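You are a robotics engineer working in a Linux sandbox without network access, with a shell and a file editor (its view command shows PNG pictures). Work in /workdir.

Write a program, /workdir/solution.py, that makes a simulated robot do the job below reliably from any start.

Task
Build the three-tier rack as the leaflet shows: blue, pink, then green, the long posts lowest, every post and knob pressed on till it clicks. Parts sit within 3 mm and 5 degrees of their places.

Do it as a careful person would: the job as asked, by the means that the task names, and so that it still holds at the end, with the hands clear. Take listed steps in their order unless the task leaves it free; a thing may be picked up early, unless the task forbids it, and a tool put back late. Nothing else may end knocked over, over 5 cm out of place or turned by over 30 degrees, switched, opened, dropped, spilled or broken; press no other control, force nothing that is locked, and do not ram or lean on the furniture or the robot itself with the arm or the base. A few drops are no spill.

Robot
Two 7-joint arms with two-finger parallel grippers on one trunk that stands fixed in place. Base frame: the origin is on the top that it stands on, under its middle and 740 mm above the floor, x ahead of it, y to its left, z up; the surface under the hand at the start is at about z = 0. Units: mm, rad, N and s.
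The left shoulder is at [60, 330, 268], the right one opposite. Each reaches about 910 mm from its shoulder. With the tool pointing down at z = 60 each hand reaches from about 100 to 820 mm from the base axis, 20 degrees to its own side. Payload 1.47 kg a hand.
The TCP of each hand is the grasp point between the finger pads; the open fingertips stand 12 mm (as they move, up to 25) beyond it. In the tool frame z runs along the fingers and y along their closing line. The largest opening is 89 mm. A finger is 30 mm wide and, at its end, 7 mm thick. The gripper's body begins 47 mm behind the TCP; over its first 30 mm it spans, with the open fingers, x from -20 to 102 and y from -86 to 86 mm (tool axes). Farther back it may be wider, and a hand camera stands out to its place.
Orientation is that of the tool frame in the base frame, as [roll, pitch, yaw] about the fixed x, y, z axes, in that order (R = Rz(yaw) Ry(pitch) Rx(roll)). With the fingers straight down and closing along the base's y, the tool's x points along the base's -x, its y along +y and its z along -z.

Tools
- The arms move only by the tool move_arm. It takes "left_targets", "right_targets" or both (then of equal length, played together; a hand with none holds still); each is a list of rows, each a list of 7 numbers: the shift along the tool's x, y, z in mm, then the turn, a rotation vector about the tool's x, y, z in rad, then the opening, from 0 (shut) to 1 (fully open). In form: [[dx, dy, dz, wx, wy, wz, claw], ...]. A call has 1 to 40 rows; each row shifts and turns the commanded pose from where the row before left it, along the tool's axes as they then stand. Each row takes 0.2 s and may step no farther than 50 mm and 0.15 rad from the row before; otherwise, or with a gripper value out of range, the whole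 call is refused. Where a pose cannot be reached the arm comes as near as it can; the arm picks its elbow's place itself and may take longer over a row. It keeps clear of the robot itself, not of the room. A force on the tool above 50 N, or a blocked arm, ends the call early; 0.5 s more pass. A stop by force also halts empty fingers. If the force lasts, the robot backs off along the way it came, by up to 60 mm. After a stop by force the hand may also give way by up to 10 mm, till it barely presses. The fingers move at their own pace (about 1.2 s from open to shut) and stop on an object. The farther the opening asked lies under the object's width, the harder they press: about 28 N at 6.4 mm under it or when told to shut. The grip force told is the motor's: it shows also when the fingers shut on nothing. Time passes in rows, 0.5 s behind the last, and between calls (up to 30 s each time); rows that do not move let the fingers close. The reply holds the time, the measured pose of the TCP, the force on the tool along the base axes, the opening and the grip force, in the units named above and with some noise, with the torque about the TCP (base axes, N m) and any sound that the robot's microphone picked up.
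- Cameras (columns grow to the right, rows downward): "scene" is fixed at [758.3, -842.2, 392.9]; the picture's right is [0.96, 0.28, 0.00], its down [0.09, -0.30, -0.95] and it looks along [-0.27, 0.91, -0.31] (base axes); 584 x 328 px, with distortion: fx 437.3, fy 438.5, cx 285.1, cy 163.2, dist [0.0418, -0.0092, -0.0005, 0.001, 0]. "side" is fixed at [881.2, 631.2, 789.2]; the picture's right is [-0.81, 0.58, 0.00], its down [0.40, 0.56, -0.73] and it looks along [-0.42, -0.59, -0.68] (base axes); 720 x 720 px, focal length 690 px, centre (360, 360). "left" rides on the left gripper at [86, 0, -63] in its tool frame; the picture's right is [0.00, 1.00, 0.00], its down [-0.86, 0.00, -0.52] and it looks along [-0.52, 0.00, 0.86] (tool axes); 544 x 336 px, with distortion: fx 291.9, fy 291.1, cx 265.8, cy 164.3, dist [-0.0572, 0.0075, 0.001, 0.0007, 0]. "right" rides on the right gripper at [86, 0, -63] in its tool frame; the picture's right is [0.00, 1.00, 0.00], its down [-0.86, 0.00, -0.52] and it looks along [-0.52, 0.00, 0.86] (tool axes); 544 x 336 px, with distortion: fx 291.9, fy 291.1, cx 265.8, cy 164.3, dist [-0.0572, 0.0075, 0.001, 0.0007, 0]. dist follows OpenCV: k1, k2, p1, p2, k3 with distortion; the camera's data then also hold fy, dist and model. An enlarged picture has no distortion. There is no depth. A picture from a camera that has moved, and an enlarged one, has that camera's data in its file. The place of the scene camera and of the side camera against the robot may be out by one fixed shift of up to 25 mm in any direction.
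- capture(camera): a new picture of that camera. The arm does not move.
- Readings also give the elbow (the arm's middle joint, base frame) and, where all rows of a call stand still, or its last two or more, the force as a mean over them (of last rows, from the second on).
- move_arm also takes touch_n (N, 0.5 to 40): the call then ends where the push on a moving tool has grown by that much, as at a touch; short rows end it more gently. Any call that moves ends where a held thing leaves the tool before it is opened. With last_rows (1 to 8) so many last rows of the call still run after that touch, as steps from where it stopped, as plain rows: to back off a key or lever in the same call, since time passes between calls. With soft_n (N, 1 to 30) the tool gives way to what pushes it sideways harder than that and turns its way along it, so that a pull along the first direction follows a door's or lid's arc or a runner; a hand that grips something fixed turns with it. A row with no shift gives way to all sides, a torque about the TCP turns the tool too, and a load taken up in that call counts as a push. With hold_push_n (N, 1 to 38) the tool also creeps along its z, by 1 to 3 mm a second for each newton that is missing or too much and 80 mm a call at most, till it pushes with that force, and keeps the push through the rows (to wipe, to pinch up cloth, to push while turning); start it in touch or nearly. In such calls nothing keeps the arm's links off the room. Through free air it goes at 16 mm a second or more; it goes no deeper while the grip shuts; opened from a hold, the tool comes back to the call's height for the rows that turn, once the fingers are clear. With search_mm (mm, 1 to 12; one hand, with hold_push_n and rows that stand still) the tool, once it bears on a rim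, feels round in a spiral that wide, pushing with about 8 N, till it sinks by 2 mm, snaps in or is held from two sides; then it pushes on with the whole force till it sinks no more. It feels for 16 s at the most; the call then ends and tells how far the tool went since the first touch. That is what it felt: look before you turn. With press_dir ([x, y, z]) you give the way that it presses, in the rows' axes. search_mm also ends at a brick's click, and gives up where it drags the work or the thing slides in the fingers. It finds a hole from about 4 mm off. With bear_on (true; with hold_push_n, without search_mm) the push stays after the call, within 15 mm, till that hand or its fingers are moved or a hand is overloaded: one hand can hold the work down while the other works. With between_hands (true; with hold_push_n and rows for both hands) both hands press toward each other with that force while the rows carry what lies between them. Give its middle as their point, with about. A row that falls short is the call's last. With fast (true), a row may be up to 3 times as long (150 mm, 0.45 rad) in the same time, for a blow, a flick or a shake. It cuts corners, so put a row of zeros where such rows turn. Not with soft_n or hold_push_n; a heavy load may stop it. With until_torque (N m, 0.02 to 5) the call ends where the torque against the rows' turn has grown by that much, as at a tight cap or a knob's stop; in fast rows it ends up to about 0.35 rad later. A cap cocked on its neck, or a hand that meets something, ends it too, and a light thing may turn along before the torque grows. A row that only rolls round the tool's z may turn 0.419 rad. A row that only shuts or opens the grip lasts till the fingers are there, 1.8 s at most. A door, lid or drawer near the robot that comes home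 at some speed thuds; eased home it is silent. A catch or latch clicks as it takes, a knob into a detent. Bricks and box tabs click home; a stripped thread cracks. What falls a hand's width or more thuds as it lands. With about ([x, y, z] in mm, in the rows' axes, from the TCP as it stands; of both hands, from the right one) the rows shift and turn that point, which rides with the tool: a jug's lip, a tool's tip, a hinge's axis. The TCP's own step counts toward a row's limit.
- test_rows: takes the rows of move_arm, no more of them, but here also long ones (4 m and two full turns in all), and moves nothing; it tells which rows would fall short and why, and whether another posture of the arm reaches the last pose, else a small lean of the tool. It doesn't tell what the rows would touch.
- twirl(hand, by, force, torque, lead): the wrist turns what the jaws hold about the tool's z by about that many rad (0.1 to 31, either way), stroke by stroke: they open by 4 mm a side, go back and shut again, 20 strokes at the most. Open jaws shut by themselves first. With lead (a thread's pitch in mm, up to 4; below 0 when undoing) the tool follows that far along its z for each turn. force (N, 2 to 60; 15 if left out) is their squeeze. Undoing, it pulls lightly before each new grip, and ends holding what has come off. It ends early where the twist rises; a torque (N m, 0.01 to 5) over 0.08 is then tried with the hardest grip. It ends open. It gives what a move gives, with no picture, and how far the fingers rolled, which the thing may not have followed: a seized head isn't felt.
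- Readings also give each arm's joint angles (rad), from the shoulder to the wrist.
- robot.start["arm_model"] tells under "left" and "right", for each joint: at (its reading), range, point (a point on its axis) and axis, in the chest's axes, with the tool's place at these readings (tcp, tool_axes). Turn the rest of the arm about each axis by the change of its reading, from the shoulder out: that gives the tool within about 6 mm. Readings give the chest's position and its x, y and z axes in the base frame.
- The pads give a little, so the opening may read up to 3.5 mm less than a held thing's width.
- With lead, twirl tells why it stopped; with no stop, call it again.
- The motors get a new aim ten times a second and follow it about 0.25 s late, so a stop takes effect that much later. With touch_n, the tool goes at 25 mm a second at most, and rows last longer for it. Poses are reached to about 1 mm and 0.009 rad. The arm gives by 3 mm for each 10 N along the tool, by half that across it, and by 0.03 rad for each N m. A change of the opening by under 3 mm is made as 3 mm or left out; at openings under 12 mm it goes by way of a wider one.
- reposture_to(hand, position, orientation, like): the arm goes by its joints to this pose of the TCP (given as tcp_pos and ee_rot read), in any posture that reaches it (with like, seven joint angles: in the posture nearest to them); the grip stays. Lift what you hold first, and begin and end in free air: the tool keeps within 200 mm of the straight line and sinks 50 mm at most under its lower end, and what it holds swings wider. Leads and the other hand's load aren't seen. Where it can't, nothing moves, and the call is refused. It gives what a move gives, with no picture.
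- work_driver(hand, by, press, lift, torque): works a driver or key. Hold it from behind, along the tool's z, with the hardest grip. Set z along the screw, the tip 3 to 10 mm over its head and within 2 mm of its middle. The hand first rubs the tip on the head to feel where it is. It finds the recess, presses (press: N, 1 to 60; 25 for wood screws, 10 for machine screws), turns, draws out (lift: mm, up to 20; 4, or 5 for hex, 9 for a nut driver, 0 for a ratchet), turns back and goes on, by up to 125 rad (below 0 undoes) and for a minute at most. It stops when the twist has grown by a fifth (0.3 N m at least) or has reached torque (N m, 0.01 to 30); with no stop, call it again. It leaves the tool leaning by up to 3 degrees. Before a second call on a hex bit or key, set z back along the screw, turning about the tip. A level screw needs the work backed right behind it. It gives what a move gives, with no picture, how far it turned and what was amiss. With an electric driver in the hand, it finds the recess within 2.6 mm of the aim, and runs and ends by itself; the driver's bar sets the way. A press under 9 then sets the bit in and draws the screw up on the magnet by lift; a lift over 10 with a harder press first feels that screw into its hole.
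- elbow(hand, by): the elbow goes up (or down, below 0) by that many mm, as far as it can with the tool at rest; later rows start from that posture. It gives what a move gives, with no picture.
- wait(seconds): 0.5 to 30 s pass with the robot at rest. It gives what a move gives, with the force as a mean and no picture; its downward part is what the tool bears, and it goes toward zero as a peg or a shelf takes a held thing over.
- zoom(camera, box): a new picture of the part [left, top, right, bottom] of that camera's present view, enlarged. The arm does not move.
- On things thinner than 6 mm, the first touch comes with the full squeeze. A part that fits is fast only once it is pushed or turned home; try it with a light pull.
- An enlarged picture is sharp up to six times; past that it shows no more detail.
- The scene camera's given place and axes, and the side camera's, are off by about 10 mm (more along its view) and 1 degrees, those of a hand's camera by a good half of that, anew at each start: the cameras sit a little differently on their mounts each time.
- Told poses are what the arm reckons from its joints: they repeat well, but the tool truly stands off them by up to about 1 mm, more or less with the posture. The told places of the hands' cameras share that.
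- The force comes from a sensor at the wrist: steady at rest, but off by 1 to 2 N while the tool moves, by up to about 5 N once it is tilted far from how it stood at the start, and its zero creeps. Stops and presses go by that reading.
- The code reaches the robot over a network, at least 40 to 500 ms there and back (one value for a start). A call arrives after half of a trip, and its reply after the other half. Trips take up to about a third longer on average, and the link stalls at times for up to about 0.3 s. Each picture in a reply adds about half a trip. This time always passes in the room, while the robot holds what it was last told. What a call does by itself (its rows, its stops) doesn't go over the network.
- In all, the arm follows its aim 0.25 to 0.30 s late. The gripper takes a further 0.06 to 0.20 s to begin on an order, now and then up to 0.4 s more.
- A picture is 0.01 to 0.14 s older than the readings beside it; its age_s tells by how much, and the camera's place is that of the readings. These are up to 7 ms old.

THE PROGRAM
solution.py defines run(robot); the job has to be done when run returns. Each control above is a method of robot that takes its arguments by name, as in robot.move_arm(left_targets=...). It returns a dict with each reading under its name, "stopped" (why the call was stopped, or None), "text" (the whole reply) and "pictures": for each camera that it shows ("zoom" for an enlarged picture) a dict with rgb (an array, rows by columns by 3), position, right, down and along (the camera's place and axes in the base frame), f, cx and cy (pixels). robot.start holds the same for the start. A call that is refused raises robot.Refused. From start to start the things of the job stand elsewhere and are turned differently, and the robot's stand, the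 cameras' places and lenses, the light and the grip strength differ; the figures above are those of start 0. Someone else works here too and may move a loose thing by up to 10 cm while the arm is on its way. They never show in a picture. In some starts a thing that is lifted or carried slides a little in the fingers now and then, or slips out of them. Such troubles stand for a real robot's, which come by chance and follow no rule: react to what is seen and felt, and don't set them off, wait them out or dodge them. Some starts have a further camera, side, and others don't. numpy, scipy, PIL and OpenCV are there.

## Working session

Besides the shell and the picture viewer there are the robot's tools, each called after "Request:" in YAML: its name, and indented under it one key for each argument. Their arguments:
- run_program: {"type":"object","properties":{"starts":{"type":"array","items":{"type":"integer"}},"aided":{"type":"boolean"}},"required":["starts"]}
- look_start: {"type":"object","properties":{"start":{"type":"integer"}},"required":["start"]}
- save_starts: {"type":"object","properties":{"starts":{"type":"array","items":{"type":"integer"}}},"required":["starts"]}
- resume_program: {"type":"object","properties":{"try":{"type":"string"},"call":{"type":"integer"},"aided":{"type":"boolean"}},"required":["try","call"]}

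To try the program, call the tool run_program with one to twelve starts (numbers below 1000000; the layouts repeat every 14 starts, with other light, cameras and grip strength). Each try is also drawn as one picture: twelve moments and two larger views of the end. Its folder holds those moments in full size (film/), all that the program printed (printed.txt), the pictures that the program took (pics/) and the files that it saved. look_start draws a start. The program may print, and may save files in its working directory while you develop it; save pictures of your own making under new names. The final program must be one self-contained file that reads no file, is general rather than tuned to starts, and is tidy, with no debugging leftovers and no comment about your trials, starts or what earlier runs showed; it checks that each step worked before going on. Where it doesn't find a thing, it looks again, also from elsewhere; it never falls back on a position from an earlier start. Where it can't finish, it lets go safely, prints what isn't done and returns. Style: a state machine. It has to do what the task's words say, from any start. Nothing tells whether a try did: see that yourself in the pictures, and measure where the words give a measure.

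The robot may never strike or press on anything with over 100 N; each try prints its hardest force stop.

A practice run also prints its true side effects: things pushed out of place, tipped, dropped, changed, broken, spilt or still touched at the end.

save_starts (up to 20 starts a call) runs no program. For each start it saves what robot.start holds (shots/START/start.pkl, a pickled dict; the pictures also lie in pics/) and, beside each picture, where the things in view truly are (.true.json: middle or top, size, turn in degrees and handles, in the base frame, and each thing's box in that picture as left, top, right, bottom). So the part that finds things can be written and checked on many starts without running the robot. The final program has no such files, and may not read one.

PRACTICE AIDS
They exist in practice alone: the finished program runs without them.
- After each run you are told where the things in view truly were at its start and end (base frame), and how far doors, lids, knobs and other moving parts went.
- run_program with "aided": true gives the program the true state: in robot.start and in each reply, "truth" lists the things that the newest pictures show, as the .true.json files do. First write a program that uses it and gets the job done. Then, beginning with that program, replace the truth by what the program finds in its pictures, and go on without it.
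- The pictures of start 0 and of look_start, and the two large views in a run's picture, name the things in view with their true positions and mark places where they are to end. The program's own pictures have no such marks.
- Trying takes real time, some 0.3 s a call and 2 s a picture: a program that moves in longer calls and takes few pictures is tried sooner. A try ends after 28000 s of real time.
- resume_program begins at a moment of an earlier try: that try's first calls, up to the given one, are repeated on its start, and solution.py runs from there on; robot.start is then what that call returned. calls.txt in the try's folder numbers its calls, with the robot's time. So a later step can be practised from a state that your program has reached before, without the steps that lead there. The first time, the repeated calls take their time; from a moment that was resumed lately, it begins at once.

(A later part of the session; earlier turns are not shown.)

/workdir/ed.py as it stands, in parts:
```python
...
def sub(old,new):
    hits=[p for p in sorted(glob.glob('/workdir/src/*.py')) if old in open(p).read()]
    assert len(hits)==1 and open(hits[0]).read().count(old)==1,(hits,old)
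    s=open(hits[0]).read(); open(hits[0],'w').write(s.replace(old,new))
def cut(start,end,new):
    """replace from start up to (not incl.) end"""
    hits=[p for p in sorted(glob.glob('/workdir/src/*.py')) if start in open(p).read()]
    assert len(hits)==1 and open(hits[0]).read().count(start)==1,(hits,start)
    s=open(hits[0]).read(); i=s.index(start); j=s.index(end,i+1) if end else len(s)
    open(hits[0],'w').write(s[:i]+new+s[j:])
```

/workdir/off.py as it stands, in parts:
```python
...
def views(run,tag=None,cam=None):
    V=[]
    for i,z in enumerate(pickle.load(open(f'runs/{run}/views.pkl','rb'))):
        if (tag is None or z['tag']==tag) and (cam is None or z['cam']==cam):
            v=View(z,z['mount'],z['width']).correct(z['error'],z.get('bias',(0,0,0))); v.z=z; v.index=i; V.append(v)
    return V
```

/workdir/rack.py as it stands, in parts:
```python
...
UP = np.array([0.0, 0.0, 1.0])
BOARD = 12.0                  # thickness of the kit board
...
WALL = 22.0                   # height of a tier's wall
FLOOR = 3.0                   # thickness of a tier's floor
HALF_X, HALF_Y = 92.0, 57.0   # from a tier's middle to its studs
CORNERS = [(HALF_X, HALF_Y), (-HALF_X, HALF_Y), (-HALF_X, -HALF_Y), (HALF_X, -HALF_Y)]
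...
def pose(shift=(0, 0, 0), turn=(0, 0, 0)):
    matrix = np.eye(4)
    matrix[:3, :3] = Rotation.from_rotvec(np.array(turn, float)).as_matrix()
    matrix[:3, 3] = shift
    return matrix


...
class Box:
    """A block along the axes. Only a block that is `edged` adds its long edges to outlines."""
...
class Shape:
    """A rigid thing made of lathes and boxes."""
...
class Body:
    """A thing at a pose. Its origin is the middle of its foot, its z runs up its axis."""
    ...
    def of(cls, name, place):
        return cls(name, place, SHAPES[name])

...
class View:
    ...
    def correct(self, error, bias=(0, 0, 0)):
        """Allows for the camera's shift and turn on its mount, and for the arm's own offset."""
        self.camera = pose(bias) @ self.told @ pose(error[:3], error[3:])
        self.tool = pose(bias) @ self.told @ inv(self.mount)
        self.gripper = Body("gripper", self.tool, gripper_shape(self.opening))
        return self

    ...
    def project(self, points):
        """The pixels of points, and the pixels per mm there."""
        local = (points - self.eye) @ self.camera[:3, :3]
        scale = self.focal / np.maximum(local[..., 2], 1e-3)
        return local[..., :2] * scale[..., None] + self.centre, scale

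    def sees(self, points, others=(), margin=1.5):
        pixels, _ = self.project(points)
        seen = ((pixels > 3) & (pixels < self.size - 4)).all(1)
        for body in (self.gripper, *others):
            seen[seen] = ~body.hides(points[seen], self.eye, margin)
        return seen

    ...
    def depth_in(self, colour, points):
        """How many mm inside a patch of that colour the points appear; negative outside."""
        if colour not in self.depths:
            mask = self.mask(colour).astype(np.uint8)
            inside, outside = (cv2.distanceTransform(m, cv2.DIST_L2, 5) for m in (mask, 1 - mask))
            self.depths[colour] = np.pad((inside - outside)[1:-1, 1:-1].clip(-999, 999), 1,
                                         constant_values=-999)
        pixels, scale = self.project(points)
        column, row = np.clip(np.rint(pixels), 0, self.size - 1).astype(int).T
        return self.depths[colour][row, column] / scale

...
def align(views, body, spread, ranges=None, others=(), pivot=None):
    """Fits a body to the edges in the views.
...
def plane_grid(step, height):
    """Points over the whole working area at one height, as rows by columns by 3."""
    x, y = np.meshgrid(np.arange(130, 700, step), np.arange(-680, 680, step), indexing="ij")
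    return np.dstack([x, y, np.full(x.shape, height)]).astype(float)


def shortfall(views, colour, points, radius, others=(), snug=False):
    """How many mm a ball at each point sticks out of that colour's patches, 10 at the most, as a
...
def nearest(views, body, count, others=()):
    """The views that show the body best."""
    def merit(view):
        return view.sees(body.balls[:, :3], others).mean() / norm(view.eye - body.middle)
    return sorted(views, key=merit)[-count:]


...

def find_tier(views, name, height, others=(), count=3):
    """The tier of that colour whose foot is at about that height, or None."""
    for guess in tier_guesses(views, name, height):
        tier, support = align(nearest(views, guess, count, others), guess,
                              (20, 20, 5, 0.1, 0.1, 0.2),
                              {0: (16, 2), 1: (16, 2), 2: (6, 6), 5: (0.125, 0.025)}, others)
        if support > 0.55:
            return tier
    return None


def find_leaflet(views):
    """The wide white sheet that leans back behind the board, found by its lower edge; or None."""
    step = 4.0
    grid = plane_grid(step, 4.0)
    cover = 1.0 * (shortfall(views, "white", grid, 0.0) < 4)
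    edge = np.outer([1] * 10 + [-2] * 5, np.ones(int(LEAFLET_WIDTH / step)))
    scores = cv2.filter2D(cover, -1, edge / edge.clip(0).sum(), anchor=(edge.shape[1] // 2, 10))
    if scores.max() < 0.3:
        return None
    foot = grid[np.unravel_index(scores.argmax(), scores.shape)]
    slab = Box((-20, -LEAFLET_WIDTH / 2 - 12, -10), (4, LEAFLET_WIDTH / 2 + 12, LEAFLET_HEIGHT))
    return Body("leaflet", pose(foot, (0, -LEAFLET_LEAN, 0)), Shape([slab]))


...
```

```bash
cd /workdir && head -330 src/6_machine.py
```

```text
# --------------------------------------------------------------------------- state machine

MOST_TROUBLES = 14


class State(Enum):
    CALIBRATE = auto()
    SURVEY = auto()
    PLAN = auto()
    PICK = auto()
    SET_ASIDE = auto()
    HAND_OVER = auto()
    FIT_PART = auto()
    PRESS_HOME = auto()
    FIT_TIER = auto()
    INSPECT = auto()
    RECOVER = auto()
    GIVE_UP = auto()
    DONE = auto()


class Builder:
    """Holds what is known of the table. Each state is a method that gives the next state."""

    def __init__(self, robot):
        self.link = Link(robot)
        self.arms = [Arm(self.link, "left"), Arm(self.link, "right")]
        self.base = None              # pose of the blue tier, once the cameras are calibrated
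        self.level = 0                # of the topmost tier of the rack
        self.occupied = set()         # corners of that tier that bear a post or knob
        self.fixed = set()            # those of them that are pressed home
        self.loose, self.fixtures, self.spots = [], [], []
        self.unchecked = []           # loose parts that the rack may yet put out of reach
        self.grasp, self.after_pick = None, None
        self.troubles, self.last_trouble = 0, ""

    def run(self):
        state = State.CALIBRATE
        while state is not State.DONE:
            try:
                state = getattr(self, state.name.lower())()
            except Trouble as trouble:
                print(f"{state.name}: {trouble}")
                self.troubles, self.last_trouble = self.troubles + 1, str(trouble)
                state = State.RECOVER if self.troubles <= MOST_TROUBLES else State.GIVE_UP

    # What is where

    @property
    def rack(self):
        return Body("rack", self.base, rack_shape(self.level, frozenset(self.occupied)))

    @property
    def rack_top(self):
        return Body("rack", self.base, rack_shape(self.level, frozenset(self.occupied), self.level))

    def seat(self, corner):
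        return carry(self.base, seat_of(self.level, corner))

    def obstacles(self, *but):
        if self.base is None:
            return self.fixtures
        return [self.rack, *self.fixtures, *(body for body in self.loose if body not in but)]

    def partner(self, arm):
        return self.arms[1 - self.arms.index(arm)]

    def track_rack(self, views, others=(), roam=8.0):
        """Measures where the rack, which stands loose, now is."""
        top = self.rack_top
        ranges = {0: (roam, 1), 1: (roam, 1), 5: (roam / 130, 0.012)} if roam else None
        spread = (10, 10, 0.15, 0.001, 0.001, 0.1 if roam else 0.001 * len(views))
        top, support = align(views, top, spread, ranges, others)
        if support < 0.45:
            raise Trouble("the rack is not where it was")
        self.stand_rack(top.pose @ pose(storey(self.level) * UP))

    def stand_rack(self, top):
        self.base = pose(top[:3, 3] - storey(self.level) * UP, np.arctan2(top[1, 0], top[0, 0]) * UP)

    def bears_part(self, views, corner):
        """Whether a post or knob is seen standing on that corner of the topmost tier."""
        part = Body.of(FITTINGS[self.level], pose(self.seat(corner)))
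        part, support = align(nearest(views, part, 4), part, (1, 1, 2, 0.03, 0.03, 0.01))
        head = carry(part.pose, [(0, 0, LENGTH[part.name] - 3)])
        pale = [view.is_pale(head[0]) for view in views if view.sees(head, margin=0)[0]]
        return support > 0.5 and sum(pale) >= 0.7 * len(pale)

    # Moving about

    def travel(self, arm, goal, alone=True):
        """Goes to a pose over whatever is in the way; unless told otherwise, the other arm parks."""
        other = self.partner(arm)
        if alone:
            self.park(other)
        arm.follow(route(arm, goal, [*self.obstacles(), other.gripper]))

    def park(self, arm):
        if not np.allclose(arm.aim, arm.home):
            self.travel(arm, arm.home, alone=False)

    def look_around(self):
        """Pictures of the whole table from above, for each arm. They are taken from other places
        after each trouble."""
        views = {}
        dx, dy = 25 * np.sin(2.4 * self.troubles), 35 * np.sin(1.3 * self.troubles)
        for arm in self.arms:
            self.park(arm)
        for arm in self.arms:
            arm.claw, views[arm] = 1.0, []
            for y, slant in ((450, 0.2), (340, 0.54), (250, 0.2), (140, 0.54), (50, 0.0)):
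                spot = (445 + dx, arm.sign * (y + dy), BOARD)
                arm.go(arm.unfolded(arm.viewpoint(spot, 0, slant, 410)))
                views[arm].append(arm.look())
            arm.go(arm.home)
        return views

    def take_stock(self, views):
        """Finds the rack and everything that is not yet on it."""
        leaflet = find_leaflet(views)
        fixtures = [leaflet] if leaflet else [b for b in self.fixtures if b.name == "leaflet"]
        top = find_tier(views, TIERS[self.level], BOARD + storey(self.level), fixtures)
        if top is None:
            raise Trouble("the rack is not to be seen")
        if top.pose[:3, 0] @ self.base[:3, 0] < 0:
            top = top.at(top.pose @ pose(turn=np.pi * UP))
        self.stand_rack(raised(top.pose, BOARD + storey(self.level) - top.foot[2]))
        self.occupied = {c for c in range(4) if c in self.fixed or self.bears_part(views, c)}
        known = [self.rack, *fixtures]
        tiers = [find_tier(views, name, BOARD, known) for name in TIERS[self.level + 1:]]
        self.loose = [tier for tier in tiers if tier]
        floors = {0.0, BOARD, BOARD + (storey(self.level) + FLOOR) * (self.level > 0)}
        parts = find_parts(views, floors, known + self.loose)
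        for level in range(self.level, 3):
            wanted = 4 - len(self.occupied) * (level == self.level)
            self.loose += [part for part in parts if part.name == FITTINGS[level]][:wanted]
        self.fixtures = fixtures + find_pegs(views, known + self.loose)
        self.spots = bare_spots(views, known + self.loose)
        self.unchecked = [body for body in self.loose if body.name in FITTINGS]

    # States

    def calibrate(self):
        """Each hand looks at the blue tier from several sides, to learn its camera's error."""
        views = self.look_around()
        everything = sum(views.values(), [])
        self.fixtures = [body for body in [find_leaflet(everything)] if body]
        blue = find_tier(everything, "blue", BOARD, self.fixtures, count=1)
        if blue is None:
            raise Trouble("the blue tier is not to be seen")
        blue = blue.at(pose((*blue.foot[:2], BOARD), turn_of(blue.pose) * UP))
        found = {}
        for arm in self.arms:
            close = []
            for yaw, slant in ((-0.2, 0.05), (-1.7, 0.54), (-0.7, 0.75), (0.3, 0.54), (1.4, 0.54)):
                goal = arm.viewpoint(blue.middle, yaw * arm.sign, slant, 215 + 50 * slant)
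                self.travel(arm, arm.unfolded(goal))
                close.append(arm.look())
            self.park(arm)
            error, found[arm], support = calibrate(close + nearest(views[arm], blue, 3), blue)
            if support < 0.6:
                raise Trouble(f"the {arm.side} camera's views of the blue tier do not agree")
            arm.camera_error = error
        foot = np.r_[np.mean([tier.foot[:2] for tier in found.values()], axis=0), BOARD]
        if any(norm(foot - tier.foot) > 5 for tier in found.values()):
            raise Trouble("the two cameras do not agree")
        for arm, tier in found.items():
            arm.bias = foot - tier.foot
            arm.aim = arm.home = pose(arm.bias) @ arm.aim
            self.stand_rack(pose(arm.bias) @ tier.pose)
            for view in views[arm]:
                view.correct(arm.camera_error, arm.bias)
        self.take_stock(everything)
        return State.PLAN

    def survey(self):
        self.take_stock(sum(self.look_around().values(), []))
        return State.PLAN

    def later_grasp(self, part, *but):
        """The grasp that a part will have when its turn comes, with the rack built up to there."""
        level = FITTINGS.index(part.name)
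        rack = Body("rack", self.base, rack_shape(level, frozenset(range(4))))
        left = [body for body in self.loose if body.name in TIERS[level + 1:] + FITTINGS[level:]
                and body is not part and body not in but]
        return best_grasp(self.arms, part, [rack, *self.fixtures, *left])

    def plan(self):
        """Chooses the next step of the leaflet. Parts that would be out of reach are moved first."""
        if self.occupied - self.fixed:
            return State.PRESS_HOME
        if len(self.fixed) == 4 and self.level == 2:
            return State.INSPECT
        self.unchecked = [part for part in self.unchecked if part in self.loose
                          and not ((grasp := self.later_grasp(part)) and grasp.merit > 0)]
        name = FITTINGS[self.level] if len(self.fixed) < 4 else TIERS[self.level + 1]
        due = [body for body in self.loose if body.name == name]
        for bodies, aside in ((self.unchecked, True), (due, False), (due, True)):
            grasps = [best_grasp(self.arms, body, self.obstacles(body), aside) for body in bodies]
            if any(grasps):
                self.grasp = max(filter(None, grasps), key=lambda grasp: grasp.merit)
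                self.after_pick = (State.SET_ASIDE if aside else
                                   State.FIT_TIER if name in TIERS else
                                   State.FIT_PART if is_upright(self.grasp.body) else State.HAND_OVER)
                return State.PICK
        raise Trouble(f"no {name} is {'within reach' if due else 'to be seen'}")

    def pick(self):
        """Looks at the thing once more from just above it, grasps it and lifts it."""
        grasp, arm = self.grasp, self.grasp.arm
        for _ in range(3):
            arm.claw = (WIDEST if grasp.body.name in TIERS else max(grasp.opening, 34)) / WIDEST
            others = self.obstacles(grasp.body)
            if grasp.body.name in TIERS:
                self.travel(arm, arm.unfolded(raised(grasp.tool, 2 * HOVER)))
                body, support = align([arm.look()], grasp.body, (10, 10, 0.5, 0.005, 0.005, 0.1),
                                      {0: (6, 1), 1: (6, 1), 5: (0.04, 0.02)}, others)
            else:
                self.travel(arm, arm.unfolded(raised(grasp.tool, HOVER)))
                body, support = fit_part([arm.look(grasp.body.middle, 1.3)], grasp.body, others, 7)
            if support < 0.6:
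                raise Trouble(f"the {body.name} is not where it was")
            self.loose[self.loose.index(grasp.body)] = body
            planned = grasp.tool
            grasp = best_grasp([arm], body, others, self.after_pick is State.SET_ASIDE, planned)
            if grasp is None:
                raise Trouble(f"the {body.name} cannot be grasped")
            if norm(turn_of(inv(planned) @ grasp.tool)) < 0.3:
                break
        self.grasp, arm.claw = grasp, grasp.opening / WIDEST
        self.travel(arm, raised(grasp.tool, 36))
        if arm.feel(grasp.tool) > 4:
            raise Trouble(f"the fingers met something on the way down to the {body.name}")
        self.loose.remove(body)
        arm.take(body)
        arm.go(raised(grasp.tool, 36), 15.0)
        return self.after_pick

    def set_aside(self):
        """Puts the part down on a bare spot where it can be grasped when its turn comes."""
        arm, part = self.grasp.arm, self.grasp.body
        balls, middle = balls_of(self.obstacles()), body_middle(part) * (1, 1, 0)
        spots = [spot for spot in self.spots * (1, 1, 0)
                 if self.rack.shape.bounds.distance(carry(inv(self.base), [spot]), 0) > 75]
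        for spot in sorted(spots, key=lambda spot: norm(spot - middle)):
            for turn in (0, 0.8, -0.8, 1.6, -1.6):
                move = pose(spot, turn * UP) @ pose(-middle)
                tool, moved = move @ self.grasp.tool, part.at(move @ part.pose)
                if (arm.has_room(tool) and abs(arm.twist(tool)) < TWIST_LIMIT
                        and clearance(tool, 30, balls, arm.load) > 12
                        and (later := self.later_grasp(moved)) and later.merit > 10):
                    self.put_down(arm, tool)
                    self.loose.append(moved)
                    return State.PLAN
        raise Trouble(f"there is no bare spot for the {part.name}")

    def put_down(self, arm, tool):
        self.travel(arm, raised(tool, 25))
        arm.feel(raised(tool, -2), 3.0, 3.0)
        arm.release(arm.width + 10)
        arm.go(raised(tool, 45), 15.0)

    def hand_over(self):
        """The other hand takes a part that was lying by its top end."""
        giver = self.grasp.arm
        taker = self.partner(giver)
        self.travel(giver, meeting_pose(giver, taker, self.rack, self.obstacles()))
        taker.claw = 40 / WIDEST
        self.travel(taker, taking_pose(giver.carried) @ pose(-HOVER * UP), alone=False)
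        part = self.see_load(giver, [taker.look(giver.carried.middle, 1.5)], [giver.gripper], 3.0)
        goal = taking_pose(part)
        taker.go(goal @ pose(-36 * UP))
        if taker.feel(goal) > 4:
            taker.go(goal @ pose(-HOVER * UP))
            raise Trouble("the hands met on passing the part")
        taker.take(part)
        giver.release(36)
        giver.go(giver.aim @ pose(-70 * UP), 20.0)
        self.park(giver)
        return State.FIT_PART

    def see_load(self, arm, views, others=(), play=1.0):
        """Measures how a post or knob sits between the pads, where it can slide and swing."""
        pivot = arm.tool @ pose((fingertip(2 * RADIUS) - 10) * UP)
        part, support = align(views, arm.carried, self.slack(arm, play),
                              {0: (3, 1), 1: (play, 1), 2: (play, 1)}, others, pivot)
        if support > (0.6 if part.name == "knob" else 0.75):
            return part
        spread = (4, play, 4, 0.01, 0.1, 0.01)
        ranges = {0: (14, 1), 1: (play, 1), 2: (14, 1), 4: (0.5, 0.05)}
        part, _ = align(views, arm.carried, spread, ranges, others, pivot)
        part, support = align(views, part, spread, None, others, pivot)
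        if support < 0.5:
            raise Trouble(f"the {part.name} is not to be seen in the {arm.side} hand")
        return part

    @staticmethod
    def slack(arm, play=1.0):
        """How far a view may shift the load. One view says little about how deep a knob sits."""
        depth = 0.3 if arm.load.name == "knob" else 2.0
        return (3, play, depth * play, 0.01, depth / 20, 0.01)

    def aim_part(self, arm, corner):
        """Brings the part over a stud and measures both; gives the part's pose when it is home."""
        balls = balls_of(self.obstacles())

        def home(yaw):
            return upright_pose(arm, self.seat(corner), yaw)

        def suits(yaw):
            tool = home(yaw) @ inv(arm.load.pose)
            return (arm.has_room(raised(tool, 40)) and abs(arm.twist(tool)) < TWIST_LIMIT
                    and clearance(tool, 32, balls) > ENOUGH)

        for _ in range(4):
            yaw = next(filter(suits, working_yaw(arm) * np.array([1, -1, 0.5, 1.5, 0, 2])), 0.0)
            self.travel(arm, raised(home(yaw), STUD + 24) @ inv(arm.load.pose))
            views = [arm.look()]
            part = self.see_load(arm, views)
            self.track_rack(views, [part])
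            miss = norm(part.foot - self.seat(corner) - (STUD + 24) * UP)
            if miss < 6 and part.axis[2] > 0.99:
                break
            arm.load = part.at(inv(arm.tool) @ part.pose)
        views.append(arm.look(self.seat(corner) + 22 * UP, 2.8))
        part, _ = align(views, part, self.slack(arm), pivot=arm.tool @ pose(15 * UP))
        self.track_rack(views[1:], [part], roam=0)
        arm.load = part.at(inv(views[1].tool) @ part.pose)
        return home(yaw)
```

```bash
cd /workdir && tail -n +331 src/6_machine.py; cat dev.py devsol.py
```

```text
    def lower_onto(self, arm, place, search):
        """Lowers the load onto its studs; gives how far above its place it came to rest."""
        arm.creep(place, (STUD + 11, STUD + 7, STUD + 4, STUD + 2))
        arm.feel(raised(arm.aim, -STUD - 7), 2.0, 3.5)
        if search and arm.carried.foot[2] - place[2, 3] > 5:
            arm.play([arm.aim] * 3, hold_push_n=10, search_mm=4,
                     press_dir=(-arm.aim[2, :3]).tolist())
            arm.aim = arm.tool
        return arm.carried.foot[2] - place[2, 3]

    def fit_part(self):
        """Sets a post or knob on a free stud and presses it on until it clicks."""
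        arm = next(arm for arm in self.arms if arm.load)
        name = arm.load.name
        corner = max(set(range(4)) - self.occupied, key=lambda c: arm.sign * self.seat(c)[1]
                     - self.seat(c)[0])
        clicks = self.link.clicks
        for attempt in range(4):
            place = self.aim_part(arm, corner)
            tare = arm.force
            height = self.lower_onto(arm, place, search=attempt > 1)
            if height < 5:
                break
            arm.load = arm.load.at(inv(arm.tool) @ raised(arm.carried.pose, STUD - height))
            arm.go(raised(arm.aim, 20), 10.0)
        else:
            raise Trouble(f"the {name} does not go onto its stud")
        arm.press(32, tare, clicks)
        arm.release(34)
        arm.go(raised(arm.aim, HOVER), 20.0)
        views = [arm.look()]
        self.track_rack(views, [Body.of(name, place)], 5.0)
        if self.link.clicks > clicks:
            self.fixed.add(corner)
        elif not self.bears_part(views, corner):
            raise Trouble(f"the {name} does not stand on its stud")
        self.occupied.add(corner)
        return State.PLAN

    def tamp(self, point, limit):
        """Presses on a point of the rack with shut fingers; gives their height at the end."""
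        arm = self.arms[int(point[1] < 0)]
        tool = pinch(point, working_yaw(arm), 0)
        arm.claw = 0.0
        self.travel(arm, raised(tool, 25))
        tare, clicks = arm.force, self.link.clicks
        arm.feel(raised(tool, -6), 3.0, 3.5)
        arm.press(limit, tare, clicks)
        height = arm.tool[2, 3] - tool[2, 3]
        arm.go(raised(tool, 40), 15.0)
        return height

    def press_home(self):
        """Presses from above on a part that stands on its stud but has not been heard to click."""
        corner = min(self.occupied - self.fixed)
        name, clicks = FITTINGS[self.level], self.link.clicks
        height = self.tamp(self.seat(corner) + (LENGTH[name] + STUD * (name != "knob")) * UP, 40)
        if self.link.clicks == clicks and abs(height) > 3:
            raise Trouble(f"the {name} does not click home")
        self.fixed.add(corner)
        return State.PLAN

    def watch_corners(self, watcher, height):
        return [watcher.look(carry(self.base, (x, y, height)), 4.0) for x, y in CORNERS]

    def fit_tier(self):
        """Sets a tier on the four posts while the other hand's camera measures them and it."""
        arm = self.grasp.arm
        watcher, name, height = self.partner(arm), arm.load.name, storey(self.level + 1)
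        middle = carry(self.base, (height + 15) * UP)
        watcher.claw = 1.0
        outlook = watcher.viewpoint(middle, watcher.sign * np.pi / 2, 0.78, 380)
        self.travel(watcher, watcher.unfolded(outlook), alone=False)
        self.track_rack([watcher.look(middle, 1.5)])
        self.track_rack(self.watch_corners(watcher, height - 15), roam=0)

        def camera_side(place):
            return arm.sign * (place @ inv(arm.load.pose))[1, 0]

        place = max((raised(self.base, height) @ pose(turn=turn * UP) for turn in (0, np.pi)),
                    key=camera_side)
        for attempt in range(4):
            self.travel(arm, raised(place, STUD + 25) @ inv(arm.load.pose), alone=False)
            self.see_tier(arm, [watcher.look(arm.carried.middle, 1.8)], True)
            arm.creep(place, (STUD + 13,))
            self.see_tier(arm, self.watch_corners(watcher, height + 40), False)
            tare = arm.force
            if self.lower_onto(arm, place, search=attempt > 1) < 5:
                break
            arm.go(raised(arm.aim, 20), 10.0)
        else:
            raise Trouble(f"the {name} tier does not go onto the posts")
        arm.press(6, tare, self.link.clicks)
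        arm.release(20)
        arm.go(raised(arm.aim, HOVER), 20.0)
        self.level, self.occupied, self.fixed = self.level + 1, set(), set()
        self.park(arm)
        tier, support = align([watcher.look(middle, 1.8)], Body.of(name, place),
                              (5, 5, 5, 0.1, 0.1, 0.1), {0: (5, 1), 1: (5, 1), 2: (6, 2)})
        if support < 0.5:
            raise Trouble(f"the {name} tier does not sit on the posts")
        self.stand_rack(raised(tier.pose, place[2, 3] - tier.foot[2]))
        for x, y in CORNERS:
            if carry(tier.pose, (x, y, 0))[2] > place[2, 3] + 2:
                self.tamp(carry(tier.pose, (x, y, BOSS + STUD)), 15)
        return State.PLAN

    def see_tier(self, arm, views, coarse):
        """Measures how the tier hangs in the hand."""
        pivot = arm.tool @ pose(15 * UP)
        spread = (8, 3, 8, 0.05, 0.15, 0.03)
        searches = [{0: (4, 1), 1: (4, 1), 2: (4, 1), 3: (0.04, 0.02)},
                    {0: (15, 1.5), 1: (1.5, 1.5), 2: (9, 1.5), 3: (0.09, 0.03), 4: (0.3, 0.02)}]
        for ranges in searches if coarse else [None]:
            tier, support = align(views, arm.carried, spread, ranges, [arm.gripper], pivot)
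            if support > 0.55:
                arm.load = tier.at(inv(arm.tool) @ tier.pose)
                return
        raise Trouble(f"the {tier.name} tier is not to be seen in the {arm.side} hand")

    def inspect(self):
        """With the hands clear, looks whether the whole rack stands with all four knobs on it."""
        views = sum(self.look_around().values(), [])
        self.track_rack(nearest(views, self.rack_top, 3))
        self.fixed = {corner for corner in self.fixed if self.bears_part(views, corner)}
        if len(self.fixed) < 4:
            raise Trouble("a knob is missing from the rack")
        print("The rack is built.")
        return State.DONE

    def free_hands(self):
        """Puts down whatever is held and takes both hands away."""
        for arm in sorted(self.arms, key=lambda arm: arm.load is not None):
            if arm.load:
                arm.go(raised(arm.aim, 20), 10.0)
                self.put_down(arm, self.grasp.tool if arm is self.grasp.arm else upright_pose(
                    arm, body_middle(self.grasp.body) - RADIUS * UP, 0) @ inv(arm.load.pose))
            elif not np.allclose(arm.aim, arm.home):
                if arm.claw == 0:
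                    arm.grip(min(arm.width + 8, WIDEST))
                arm.go(arm.unfolded(arm.aim @ pose(-40 * UP)), 15.0)
            self.park(arm)

    def recover(self):
        self.free_hands()
        return State.CALIBRATE if self.base is None else State.SURVEY

    def give_up(self):
        try:
            self.free_hands()
        except Trouble as trouble:
            print(f"The hands could not be cleared: {trouble}")
        steps = [f"{4 - len(self.fixed)} x {FITTINGS[self.level]}"] * (len(self.fixed) < 4)
        for level in range(self.level + 1, 3):
            steps += [f"{TIERS[level]} tier", f"4 x {FITTINGS[level]}"]
        print(f"Stopped, because {self.last_trouble}. Not done: {', '.join(steps) or 'last check'}.")
        return State.DONE


def run(robot):
    Builder(robot).run()
"""Development wrapper: logs calls and views of rack.py."""
import sys,pickle,time,numpy as np
sys.path.insert(0,'/workdir')
np.set_printoptions(precision=2,suppress=True,linewidth=220)
class Log:
    def __init__(s,rack,robot):
        s.f=open('log.txt','w'); s.views=[]; s.tag=''; s.t0=time.time(); s.truth=None
        act=rack.Link.act; look=rack.Arm.look
        def act2(self,control,**a):
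            r=act(self,control,**a)
            if r.get('truth') is not None: s.truth=r['truth']
            if 'left_tcp_pos' in r:
                h=a.get('hand') or ('left' if 'left_targets' in a else 'right')
                ex={k:v for k,v in r.items() if not k.startswith(('left_','right_','chest')) and k not in('text','truth','pictures','t') and 'joints allow' not in k and v is not None}
                o={k:v for k,v in a.items() if 'targets' not in k}
                fr=sys._getframe(1); names=[]
                while fr and fr.f_code.co_name!='run': names.append(fr.f_code.co_name); fr=fr.f_back
                s.say(' t%.1f'%r['t'],h[0],'<'.join(names[:4]).replace('play<',''),len(a.get(h+'_targets',[])),o or '',r[h+'_tcp_pos'],r[h+'_ee_rot'],'F',r[h+'_wrist_force'],'w',r[h+'_grip_width'],r[h+'_grasp_force'],'q',np.round(r[h+'_joint angles'],1).tolist(),'e',r[h+'_elbow'][2],ex or '')
            elif control=='test_rows':
                ex={k:v for k,v in r.items() if 'short' in k}
                if ex: s.say(' test',str(ex)[:200])
            return r
        def look2(self,*a,**k):
            v=look(self,*a,**k)
            s.views.append(dict(rgb=v.rgb,f=v.focal,cx=v.centre[0]+.5,cy=v.centre[1]+.5,position=v.told[:3,3],right=v.told[:3,0],down=v.told[:3,1],along=v.told[:3,2],mount=self.mount,width=self.width,error=self.camera_error,bias=self.bias,cam=self.side,tag=s.tag or sys._getframe(1).f_code.co_name,truth=s.truth))
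            v.index=len(s.views)-1; s.say(' view',v.index,s.views[-1]['tag'],'tool-read',v.tool[:3,3]-self.tool[:3,3])
            return v
        rack.Link.act=act2; rack.Arm.look=look2
    def say(s,*a): print(*a,file=s.f,flush=True)
    def close(s):
        pickle.dump(s.views,open('views.pkl','wb')); print('real %.0f s, %d views'%(time.time()-s.t0,len(s.views)))

def six(T):
    from scipy.spatial.transform import Rotation
    return np.r_[T[:3,3],np.degrees(Rotation.from_matrix(T[:3,:3]).as_rotvec())]
def run(robot,rack):
    L=Log(rack,robot); align=rack.align; fits=[]
    def align2(views,body,spread,ranges=None,others=(),pivot=None):
        b,s=align(views,body,spread,ranges,others,pivot); who=sys._getframe(1).f_code.co_name+'<'+sys._getframe(2).f_code.co_name
        if 'find_parts' not in who and not who.startswith('calibrate'):
            L.say('  fit%d'%len(fits),who,body.name,[v.index for v in views],'s %.2f'%s,'foot',b.foot,'d',b.foot-body.foot,'turn',six(b.pose@np.linalg.inv(body.pose))[3:],'axis',b.axis*100)
            fits.append(dict(views=[v.index for v in views],body=body,result=b,spread=spread,ranges=ranges,others=list(others),pivot=pivot,who=who,support=s))
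        return b,s
    rack.align=align2
    def wrap(name):
        f=getattr(rack.Builder,name)
        def g(self,*a,**k):
            L.say('==',name.upper(),self.grasp and (self.grasp.arm.side,self.grasp.body.name,self.grasp.body.foot,'merit %.1f'%self.grasp.merit,self.grasp.opening,self.after_pick.name) if name=='pick' else '')
            try: r=f(self,*a,**k)
            except rack.Trouble as e: L.say('!! TROUBLE',e); raise
            if name=='take_stock': L.say('stock',self.level,self.occupied,self.fixed,[(b.name,np.round(b.middle).tolist(),np.round(b.axis,1).tolist()) for b in self.loose+self.fixtures])
            if name=='lower_onto': L.say('LOWER',a[0].load.name,'%.1f'%r,'off',a[0].carried.foot-a[1][:3,3],'F',a[0].force)
            return r
        setattr(rack.Builder,name,g)
    for n in [s.name.lower() for s in rack.State if s.name!='DONE']+['take_stock','lower_onto','tamp']: wrap(n)
    try: rack.Builder(robot).run()
    finally: L.close(); pickle.dump(fits,open('fits.pkl','wb'))
import sys; sys.path.insert(0,'/workdir')
import rack,dev
rack.MOST_TROUBLES=4
def run(robot): dev.run(robot,rack)
```

```bash
cd /workdir && cat build.py off.py stock.py lg.py ed.py; ls runs | tail -20; nproc
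```

```text
import glob,sys
s=''.join(open(f).read() for f in sorted(glob.glob('/workdir/src/[0-9]_*.py')))
open('/workdir/rack.py','w').write(s)
import pickle,numpy as np,cv2,time
from rack import *
np.set_printoptions(precision=2,suppress=True,linewidth=200)
MOUNT=frame([0,1,0],np.array([-.5175,0,.8557]),[86.2,0.3,-63.1])
def load(run,tag,cam=None):
    P=[z for z in pickle.load(open(f'runs/{run}/pics.pkl','rb')) if z['tag']==tag and z['cam'] in ((cam,) if cam else ('left','right'))]
    V=[]
    for z in P:
        v=View(z,MOUNT,z['w'][z['cam']]); v.z=z; V.append(v)
    return V
def draw(v,bodies,others=(),k=2,crop=None):
    im=cv2.resize(v.rgb,None,fx=k,fy=k,interpolation=cv2.INTER_CUBIC)
    for b in bodies:
        _,px,_,_=v.trace(b,[o for o in list(others)+list(bodies) if o is not b])
        for p in px: cv2.circle(im,tuple(np.round(((p+.5)*k-.5)*16).astype(int)),12,(255,30,0),-1,cv2.LINE_AA,4)
    if crop: im=cv2.getRectSubPix(im,(crop,crop),tuple(map(float,(v.project(bodies[0].middle)[0])*k)))
    return im
def sheet(ims,cols,out='v/a.png',scale=1):
    h=max(i.shape[0] for i in ims);w=max(i.shape[1] for i in ims)
    ims=[np.pad(i,((0,h-i.shape[0]),(0,w-i.shape[1]),(0,0))) for i in ims]; ims+=[0*ims[0]]*(-len(ims)%cols)
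    a=np.vstack([np.hstack(ims[i:i+cols]) for i in range(0,len(ims),cols)])
    cv2.imwrite(out,cv2.resize(a,None,fx=scale,fy=scale,interpolation=cv2.INTER_AREA)[...,::-1])
def six(T): return np.r_[T[:3,3],np.degrees(turn_of(T))]
def views(run,tag=None,cam=None):
    V=[]
    for i,z in enumerate(pickle.load(open(f'runs/{run}/views.pkl','rb'))):
        if (tag is None or z['tag']==tag) and (cam is None or z['cam']==cam):
            v=View(z,z['mount'],z['width']).correct(z['error'],z.get('bias',(0,0,0))); v.z=z; v.index=i; V.append(v)
    return V
"""compare each stock with the truth"""
import pickle,glob,sys,re,numpy as np
for d in sorted(glob.glob(f'runs/{sys.argv[1]}*')):
    Z=pickle.load(open(d+'/views.pkl','rb')); last=[]
    for l in open(d+'/log.txt'):
        if l.startswith(' view') and 'look_around' in l: last=(last+[int(l.split()[1])])[-10:]
        if l.startswith('stock'):
            S=eval(l[l.index('[('):]) if '[(' in l else []; T={}
            for i in last:
                for t in Z[i]['truth'] or []:
                    if 'post' in t['name'] or 'knob' in t['name'] or 'rack tier' in t['name']:
                        if not any(k[0]==t['name'] and np.linalg.norm(np.subtract(k[1],t['centre']))<4 for k in T): T[t['name'],tuple(t['centre'])]=t
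            out=[]
            for n,c,a in S:
                if n in('peg','leaflet'): continue
                m=[k for k in T if n in k[0] and np.linalg.norm(np.subtract(k[1],c))<8]
                if m: T.pop(m[0])
                else: out.append(('ghost',n,c,a))
            out+=[('missed',*k) for k in T if 'blue' not in k[0] and k[1][2] not in(78,126,164,202,221)]
            if 'leaflet' not in l: out.append('no leaflet')
            print(d[-3:],'v',last[0],l[:l.index('[')],*out)
"""lg.py run k before [after] [q] : context of the k-th trouble (k int) or of time (t123) or pattern"""
import sys,re,glob
run=sorted(glob.glob(f'runs/*start{sys.argv[1]}' if '_' not in sys.argv[1] else 'runs/'+sys.argv[1].replace('_','_start')))[-1]
L=open(run+'/log.txt').read().split('\n'); k=sys.argv[2]; b=int(sys.argv[3]); a=int(sys.argv[4]) if len(sys.argv)>4 else 0
L=[l for l in L if not l.startswith((' view','== LOWER','== PLAN','== TAKE'))]
if k.isdigit(): i=[i for i,l in enumerate(L) if l.startswith('!!')][int(k)]
elif k[0]=='t' and k[1].isdigit(): i=next(i for i,l in enumerate(L) if l.startswith(' t') and l[2].isdigit() and float(l.split()[0][1:])>=float(k[1:]))
else: i=next(i for i,l in enumerate(L) if k in l)
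print('---',run)
for l in L[max(0,i-b):i+a+1]:
    if 'q' not in sys.argv[5:]: l=re.sub(r' q \[.*?\] e [0-9.]*','',l)
    l=re.sub(r"\{'stopped': .stopped in row (\d+) \(\w+ hand\): (.{0,48}).*",r'STOP\1 \2',l).replace('the force on the tool changed by as much as was ','touch')
    l=re.sub(r"\{'(seconds|touch_n)': [0-9.]+\}",'',l); l=re.sub(r'(-?\d+\.\d\d)\d',r'\1',l)
    l=re.sub(r' +',' ',l.replace(',','').replace('follow<','').replace('<g ',' ').replace('array','')).replace('[ ','[').replace(' ]',']')
    print(l[:700 if l.startswith('stock') else 230])
import glob
def sub(old,new):
    hits=[p for p in sorted(glob.glob('/workdir/src/*.py')) if old in open(p).read()]
    assert len(hits)==1 and open(hits[0]).read().count(old)==1,(hits,old)
    s=open(hits[0]).read(); open(hits[0],'w').write(s.replace(old,new))
def cut(start,end,new):
    """replace from start up to (not incl.) end"""
    hits=[p for p in sorted(glob.glob('/workdir/src/*.py')) if start in open(p).read()]
    assert len(hits)==1 and open(hits[0]).read().count(start)==1,(hits,start)
    s=open(hits[0]).read(); i=s.index(start); j=s.index(end,i+1) if end else len(s)
    open(hits[0],'w').write(s[:i]+new+s[j:])
008_start42
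008_start44
008_start48
008_start51
008_start52
008_start53
009_start49
010_start49
011_start56
011_start57
011_start58
011_start59
011_start60
011_start61
011_start62
011_start64
011_start65
011_start66
011_start67
011_start68
2
```

```bash
cd /workdir && cat > e1.py <<'EOF'
from ed import *
cut('def find_tier(views','def find_leaflet','''def best_fit(fits):
    return max(fits, key=lambda fit: fit[1], default=(None, 0.0))


def find_tier(views, guesses, others=(), count=3):
    """The tier that fits best near any of the guesses, or None."""
    ranges = {0: (16, 2), 1: (16, 2), 2: (6, 6), 5: (0.125, 0.025)}
    tier, support = best_fit(align(nearest(views, guess, count, others), guess,
                                   (20, 20, 5, 0.1, 0.1, 0.2), ranges, others) for guess in guesses)
    return tier if support > 0.55 else None


def askew_guesses(views, name, others):
    """Poses of any height and tilt in which the tier fits into its colour's patches. They are
    bred from random ones."""
    space = np.array([plane_grid(12.0, height) for height in range(15, 240, 15)])
    inside = space[shortfall(views, name, space, 2.0, others) < 1]
    shell = np.array(list(product(np.linspace(-HALF_X, HALF_X, 5), (-HALF_Y, HALF_Y), (-10, 10)))
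                     + [(x, y, 22) for x, y in CORNERS]
                     + [(1.08 * x, 1.13 * y, z) for x, y in CORNERS for z in (-10, 14)])
    random = np.random.default_rng(0)
    for _ in range(4 * (len(inside) > 20)):
        breed = np.c_[random.choice(inside, 600), random.normal(0, (0.5, 0.5, 1), (600, 3))]
        for spread in np.geomspace(1, 0.03, 20):
            breed += spread * random.normal(0, (15, 15, 15, 0.2, 0.2, 0.2), breed.shape)
            turns = Rotation.from_rotvec(breed[:, 3:]).as_matrix()
            points = breed[:, None, :3] + shell @ turns.transpose(0, 2, 1)
            misses = sum(view.depth_in(name, points).clip(-20, 0) * view.shows(points)
                         for view in views)
            breed = np.repeat(breed[np.argsort(-misses.sum(1))[:60]], 10, axis=0)
        yield Body.of(name, pose(breed[0, :3], breed[0, 3:]) @ pose(-WALL / 2 * UP))


def find_board(views):
    """The rim of the black board."""
    grid = plane_grid(4.0, BOARD)
    cover = (shortfall(views, "black", grid, 0.0) < 2).astype(np.uint8)
    _, _, patches, _ = cv2.connectedComponentsWithStats(cv2.erode(cover, None))
    column, row, width, height, _ = patches[1:][patches[1:, 4].argmax()]
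    (x0, y0, _), (x1, y1, _) = grid[row, column] - 6, grid[row + height - 1, column + width - 1] + 6
    top = BOARD - FLOOR
    rim = [Box((x0, y0, -top), (x0 + top, y1, 0)), Box((x1 - top, y0, -top), (x1, y1, 0)),
           Box((x0, y0, -top), (x1, y0 + top, 0)), Box((x0, y1 - top, -top), (x1, y1, 0))]
    return Body("board", pose(top * UP), Shape(rim))


''')
sub('''    def sees(self, points, others=(), margin=1.5):
        pixels, _ = self.project(points)
        seen = ((pixels > 3) & (pixels < self.size - 4)).all(1)
''','''    def shows(self, points):
        pixels, _ = self.project(points)
        return ((pixels > 3) & (pixels < self.size - 4)).all(-1)

    def sees(self, points, others=(), margin=1.5):
        seen = self.shows(points)
''')
sub('''        column, row = np.clip(np.rint(pixels), 0, self.size - 1).astype(int).T
        return self.depths[colour][row, column] / scale''','''        pixels = np.clip(np.rint(pixels), 0, self.size - 1).astype(int)
        return self.depths[colour][pixels[..., 1], pixels[..., 0]] / scale''')
EOF
python3 e1.py && python3 build.py && cat > sv.py <<'EOF'
"""surveys of a run for offline tests"""
from off import *
import glob,re
def surveys(pref):
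    for d in sorted(glob.glob(f'runs/{pref}*')):
        V=views(d[5:]); cal={v.z['cam']:v.z for v in V}; last=[]; fresh=True
        for l in open(d+'/log.txt'):
            if l.startswith(' view') and ('look_around' in l or 'look_at_rack' in l):
                if fresh: last=[]; fresh=False
                last.append(int(l.split()[1]))
            if l.startswith('== ') and l.split()[1] in('SURVEY','CALIBRATE','INSPECT'): fresh=True
            if l.startswith('stock'):
                W=[V[i].correct(cal[V[i].z['cam']]['error'],cal[V[i].z['cam']]['bias']) for i in last]; T=[]
                for v in W:
                    for t in v.z['truth'] or []:
                        if not any(k['name']==t['name'] and norm(np.subtract(k.get('centre',k.get('top',0)),t.get('centre',t.get('top',0))))<4 for k in T): T.append(t)
                level=int(l.split()[1]); sets=re.findall(r'set\(\)|\{[^}]*\}',l[:60])
                yield d[5:],W,T,level,eval(sets[0]),eval(sets[1])
EOF
cat > t1.py <<'EOF'
from sv import *
for run,W,T,level,occ,fix in surveys('011'):
    b=find_board(W).shape.bounds
    print(run,W[0].index,level,b.low,b.high,W[0].rgb.shape)
print([ (t['name'],list(t)) for t in T[:3]], [t for t in T if 'post' in t['name']][:1])
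EOF
python3 t1.py
```

```text
011_start56 0 0 [ 276. -362.   -9.] [632. 450.   0.] (333, 544, 3)
011_start56 56 1 [ 280. -362.   -9.] [632. 450.   0.] (333, 544, 3)
011_start56 77 1 [ 284. -358.   -9.] [636. 450.   0.] (333, 544, 3)
011_start57 0 0 [ 280. -454.   -9.] [636. 350.   0.] (333, 544, 3)
011_start58 0 0 [ 284. -354.   -9.] [636. 446.   0.] (333, 544, 3)
011_start58 30 0 [ 284. -354.   -9.] [636. 446.   0.] (333, 544, 3)
011_start58 45 0 [ 284. -354.   -9.] [632. 446.   0.] (333, 544, 3)
011_start58 56 0 [ 284. -354.   -9.] [636. 446.   0.] (333, 544, 3)
011_start58 67 0 [ 284. -354.   -9.] [632. 446.   0.] (333, 544, 3)
011_start59 0 0 [ 272. -454.   -9.] [636. 346.   0.] (333, 544, 3)
011_start59 66 1 [ 276. -454.   -9.] [636. 350.   0.] (333, 544, 3)
011_start59 83 1 [ 284. -454.   -9.] [636. 350.   0.] (333, 544, 3)
011_start59 95 1 [ 284. -454.   -9.] [636. 346.   0.] (333, 544, 3)
011_start59 106 1 [ 284. -454.   -9.] [636. 346.   0.] (333, 544, 3)
011_start60 0 0 [ 284. -406.   -9.] [632. 398.   0.] (333, 544, 3)
011_start60 66 1 [ 284. -406.   -9.] [636. 398.   0.] (333, 544, 3)
011_start60 77 1 [ 284. -406.   -9.] [636. 398.   0.] (333, 544, 3)
011_start60 88 1 [ 284. -406.   -9.] [636. 398.   0.] (333, 544, 3)
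011_start60 115 2 [ 284. -402.   -9.] [636. 398.   0.] (333, 544, 3)
011_start61 0 0 [ 280. -402.   -9.] [632. 398.   0.] (333, 544, 3)
011_start61 42 0 [ 276. -406.   -9.] [632. 398.   0.] (333, 544, 3)
011_start61 52 0 [ 280. -402.   -9.] [632. 398.   0.] (333, 544, 3)
011_start61 62 0 [ 284. -406.   -9.] [632. 398.   0.] (333, 544, 3)
011_start61 72 0 [ 276. -406.   -9.] [632. 398.   0.] (333, 544, 3)
011_start62 0 0 [ 276. -454.   -9.] [632. 346.   0.] (333, 544, 3)
011_start62 103 2 [ 276. -454.   -9.] [632. 350.   0.] (333, 544, 3)
011_start62 119 2 [ 284. -454.   -9.] [632. 346.   0.] (333, 544, 3)
011_start62 129 2 [ 284. -454.   -9.] [632. 346.   0.] (333, 544, 3)
011_start62 139 2 [ 284. -454.   -9.] [632. 346.   0.] (333, 544, 3)
011_start64 0 0 [ 272. -454.   -9.] [632. 350.   0.] (333, 544, 3)
011_start64 38 0 [ 284. -454.   -9.] [636. 350.   0.] (333, 544, 3)
011_start64 98 2 [ 140. -454.   -9.] [632. 346.   0.] (333, 544, 3)
011_start64 108 2 [ 240. -454.   -9.] [632. 346.   0.] (333, 544, 3)
011_start65 0 0 [ 276. -358.   -9.] [632. 446.   0.] (333, 544, 3)
011_start65 61 1 [ 284. -358.   -9.] [632. 446.   0.] (333, 544, 3)
011_start66 0 0 [ 248. -402.   -9.] [636. 398.   0.] (333, 544, 3)
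011_start66 95 2 [ 276. -402.   -9.] [636. 398.   0.] (333, 544, 3)
011_start66 105 2 [ 288. -402.   -9.] [636. 398.   0.] (333, 544, 3)
011_start66 119 2 [ 284. -402.   -9.] [636. 398.   0.] (333, 544, 3)
011_start66 133 2 [ 284. -402.   -9.] [632. 398.   0.] (333, 544, 3)
011_start67 0 0 [ 276. -454.   -9.] [632. 346.   0.] (333, 544, 3)
011_start67 56 1 [ 276. -454.   -9.] [632. 350.   0.] (333, 544, 3)
011_start67 73 1 [ 276. -454.   -9.] [632. 350.   0.] (333, 544, 3)
011_start67 85 1 [ 280. -454.   -9.] [632. 346.   0.] (333, 544, 3)
011_start67 97 1 [ 280. -454.   -9.] [632. 346.   0.] (333, 544, 3)
011_start68 0 0 [ 272. -354.   -9.] [636. 446.   0.] (333, 544, 3)
011_start68 101 2 [ 284. -354.   -9.] [636. 446.   0.] (333, 544, 3)
011_start68 113 2 [ 284. -354.   -9.] [636. 446.   0.] (333, 544, 3)
011_start68 132 2 [ 284. -354.   -9.] [636. 450.   0.] (333, 544, 3)
[('pink rack tier', ['name', 'centre', 'size', 'yaw', 'tilt', 'foot_top_z']), ('green rack tier', ['name', 'centre', 'size', 'yaw', 'tilt', 'foot_top_z']), ('long post', ['name', 'centre', 'size', 'yaw', 'tilt', 'foot_top_z'])] [{'name': 'long post', 'centre': [356.0, 139.0, 78.0], 'size': [19.0, 19.0, 80.0], 'yaw': -91.0, 'tilt': 0, 'foot_top_z': [38.0, 118.0]}]
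```

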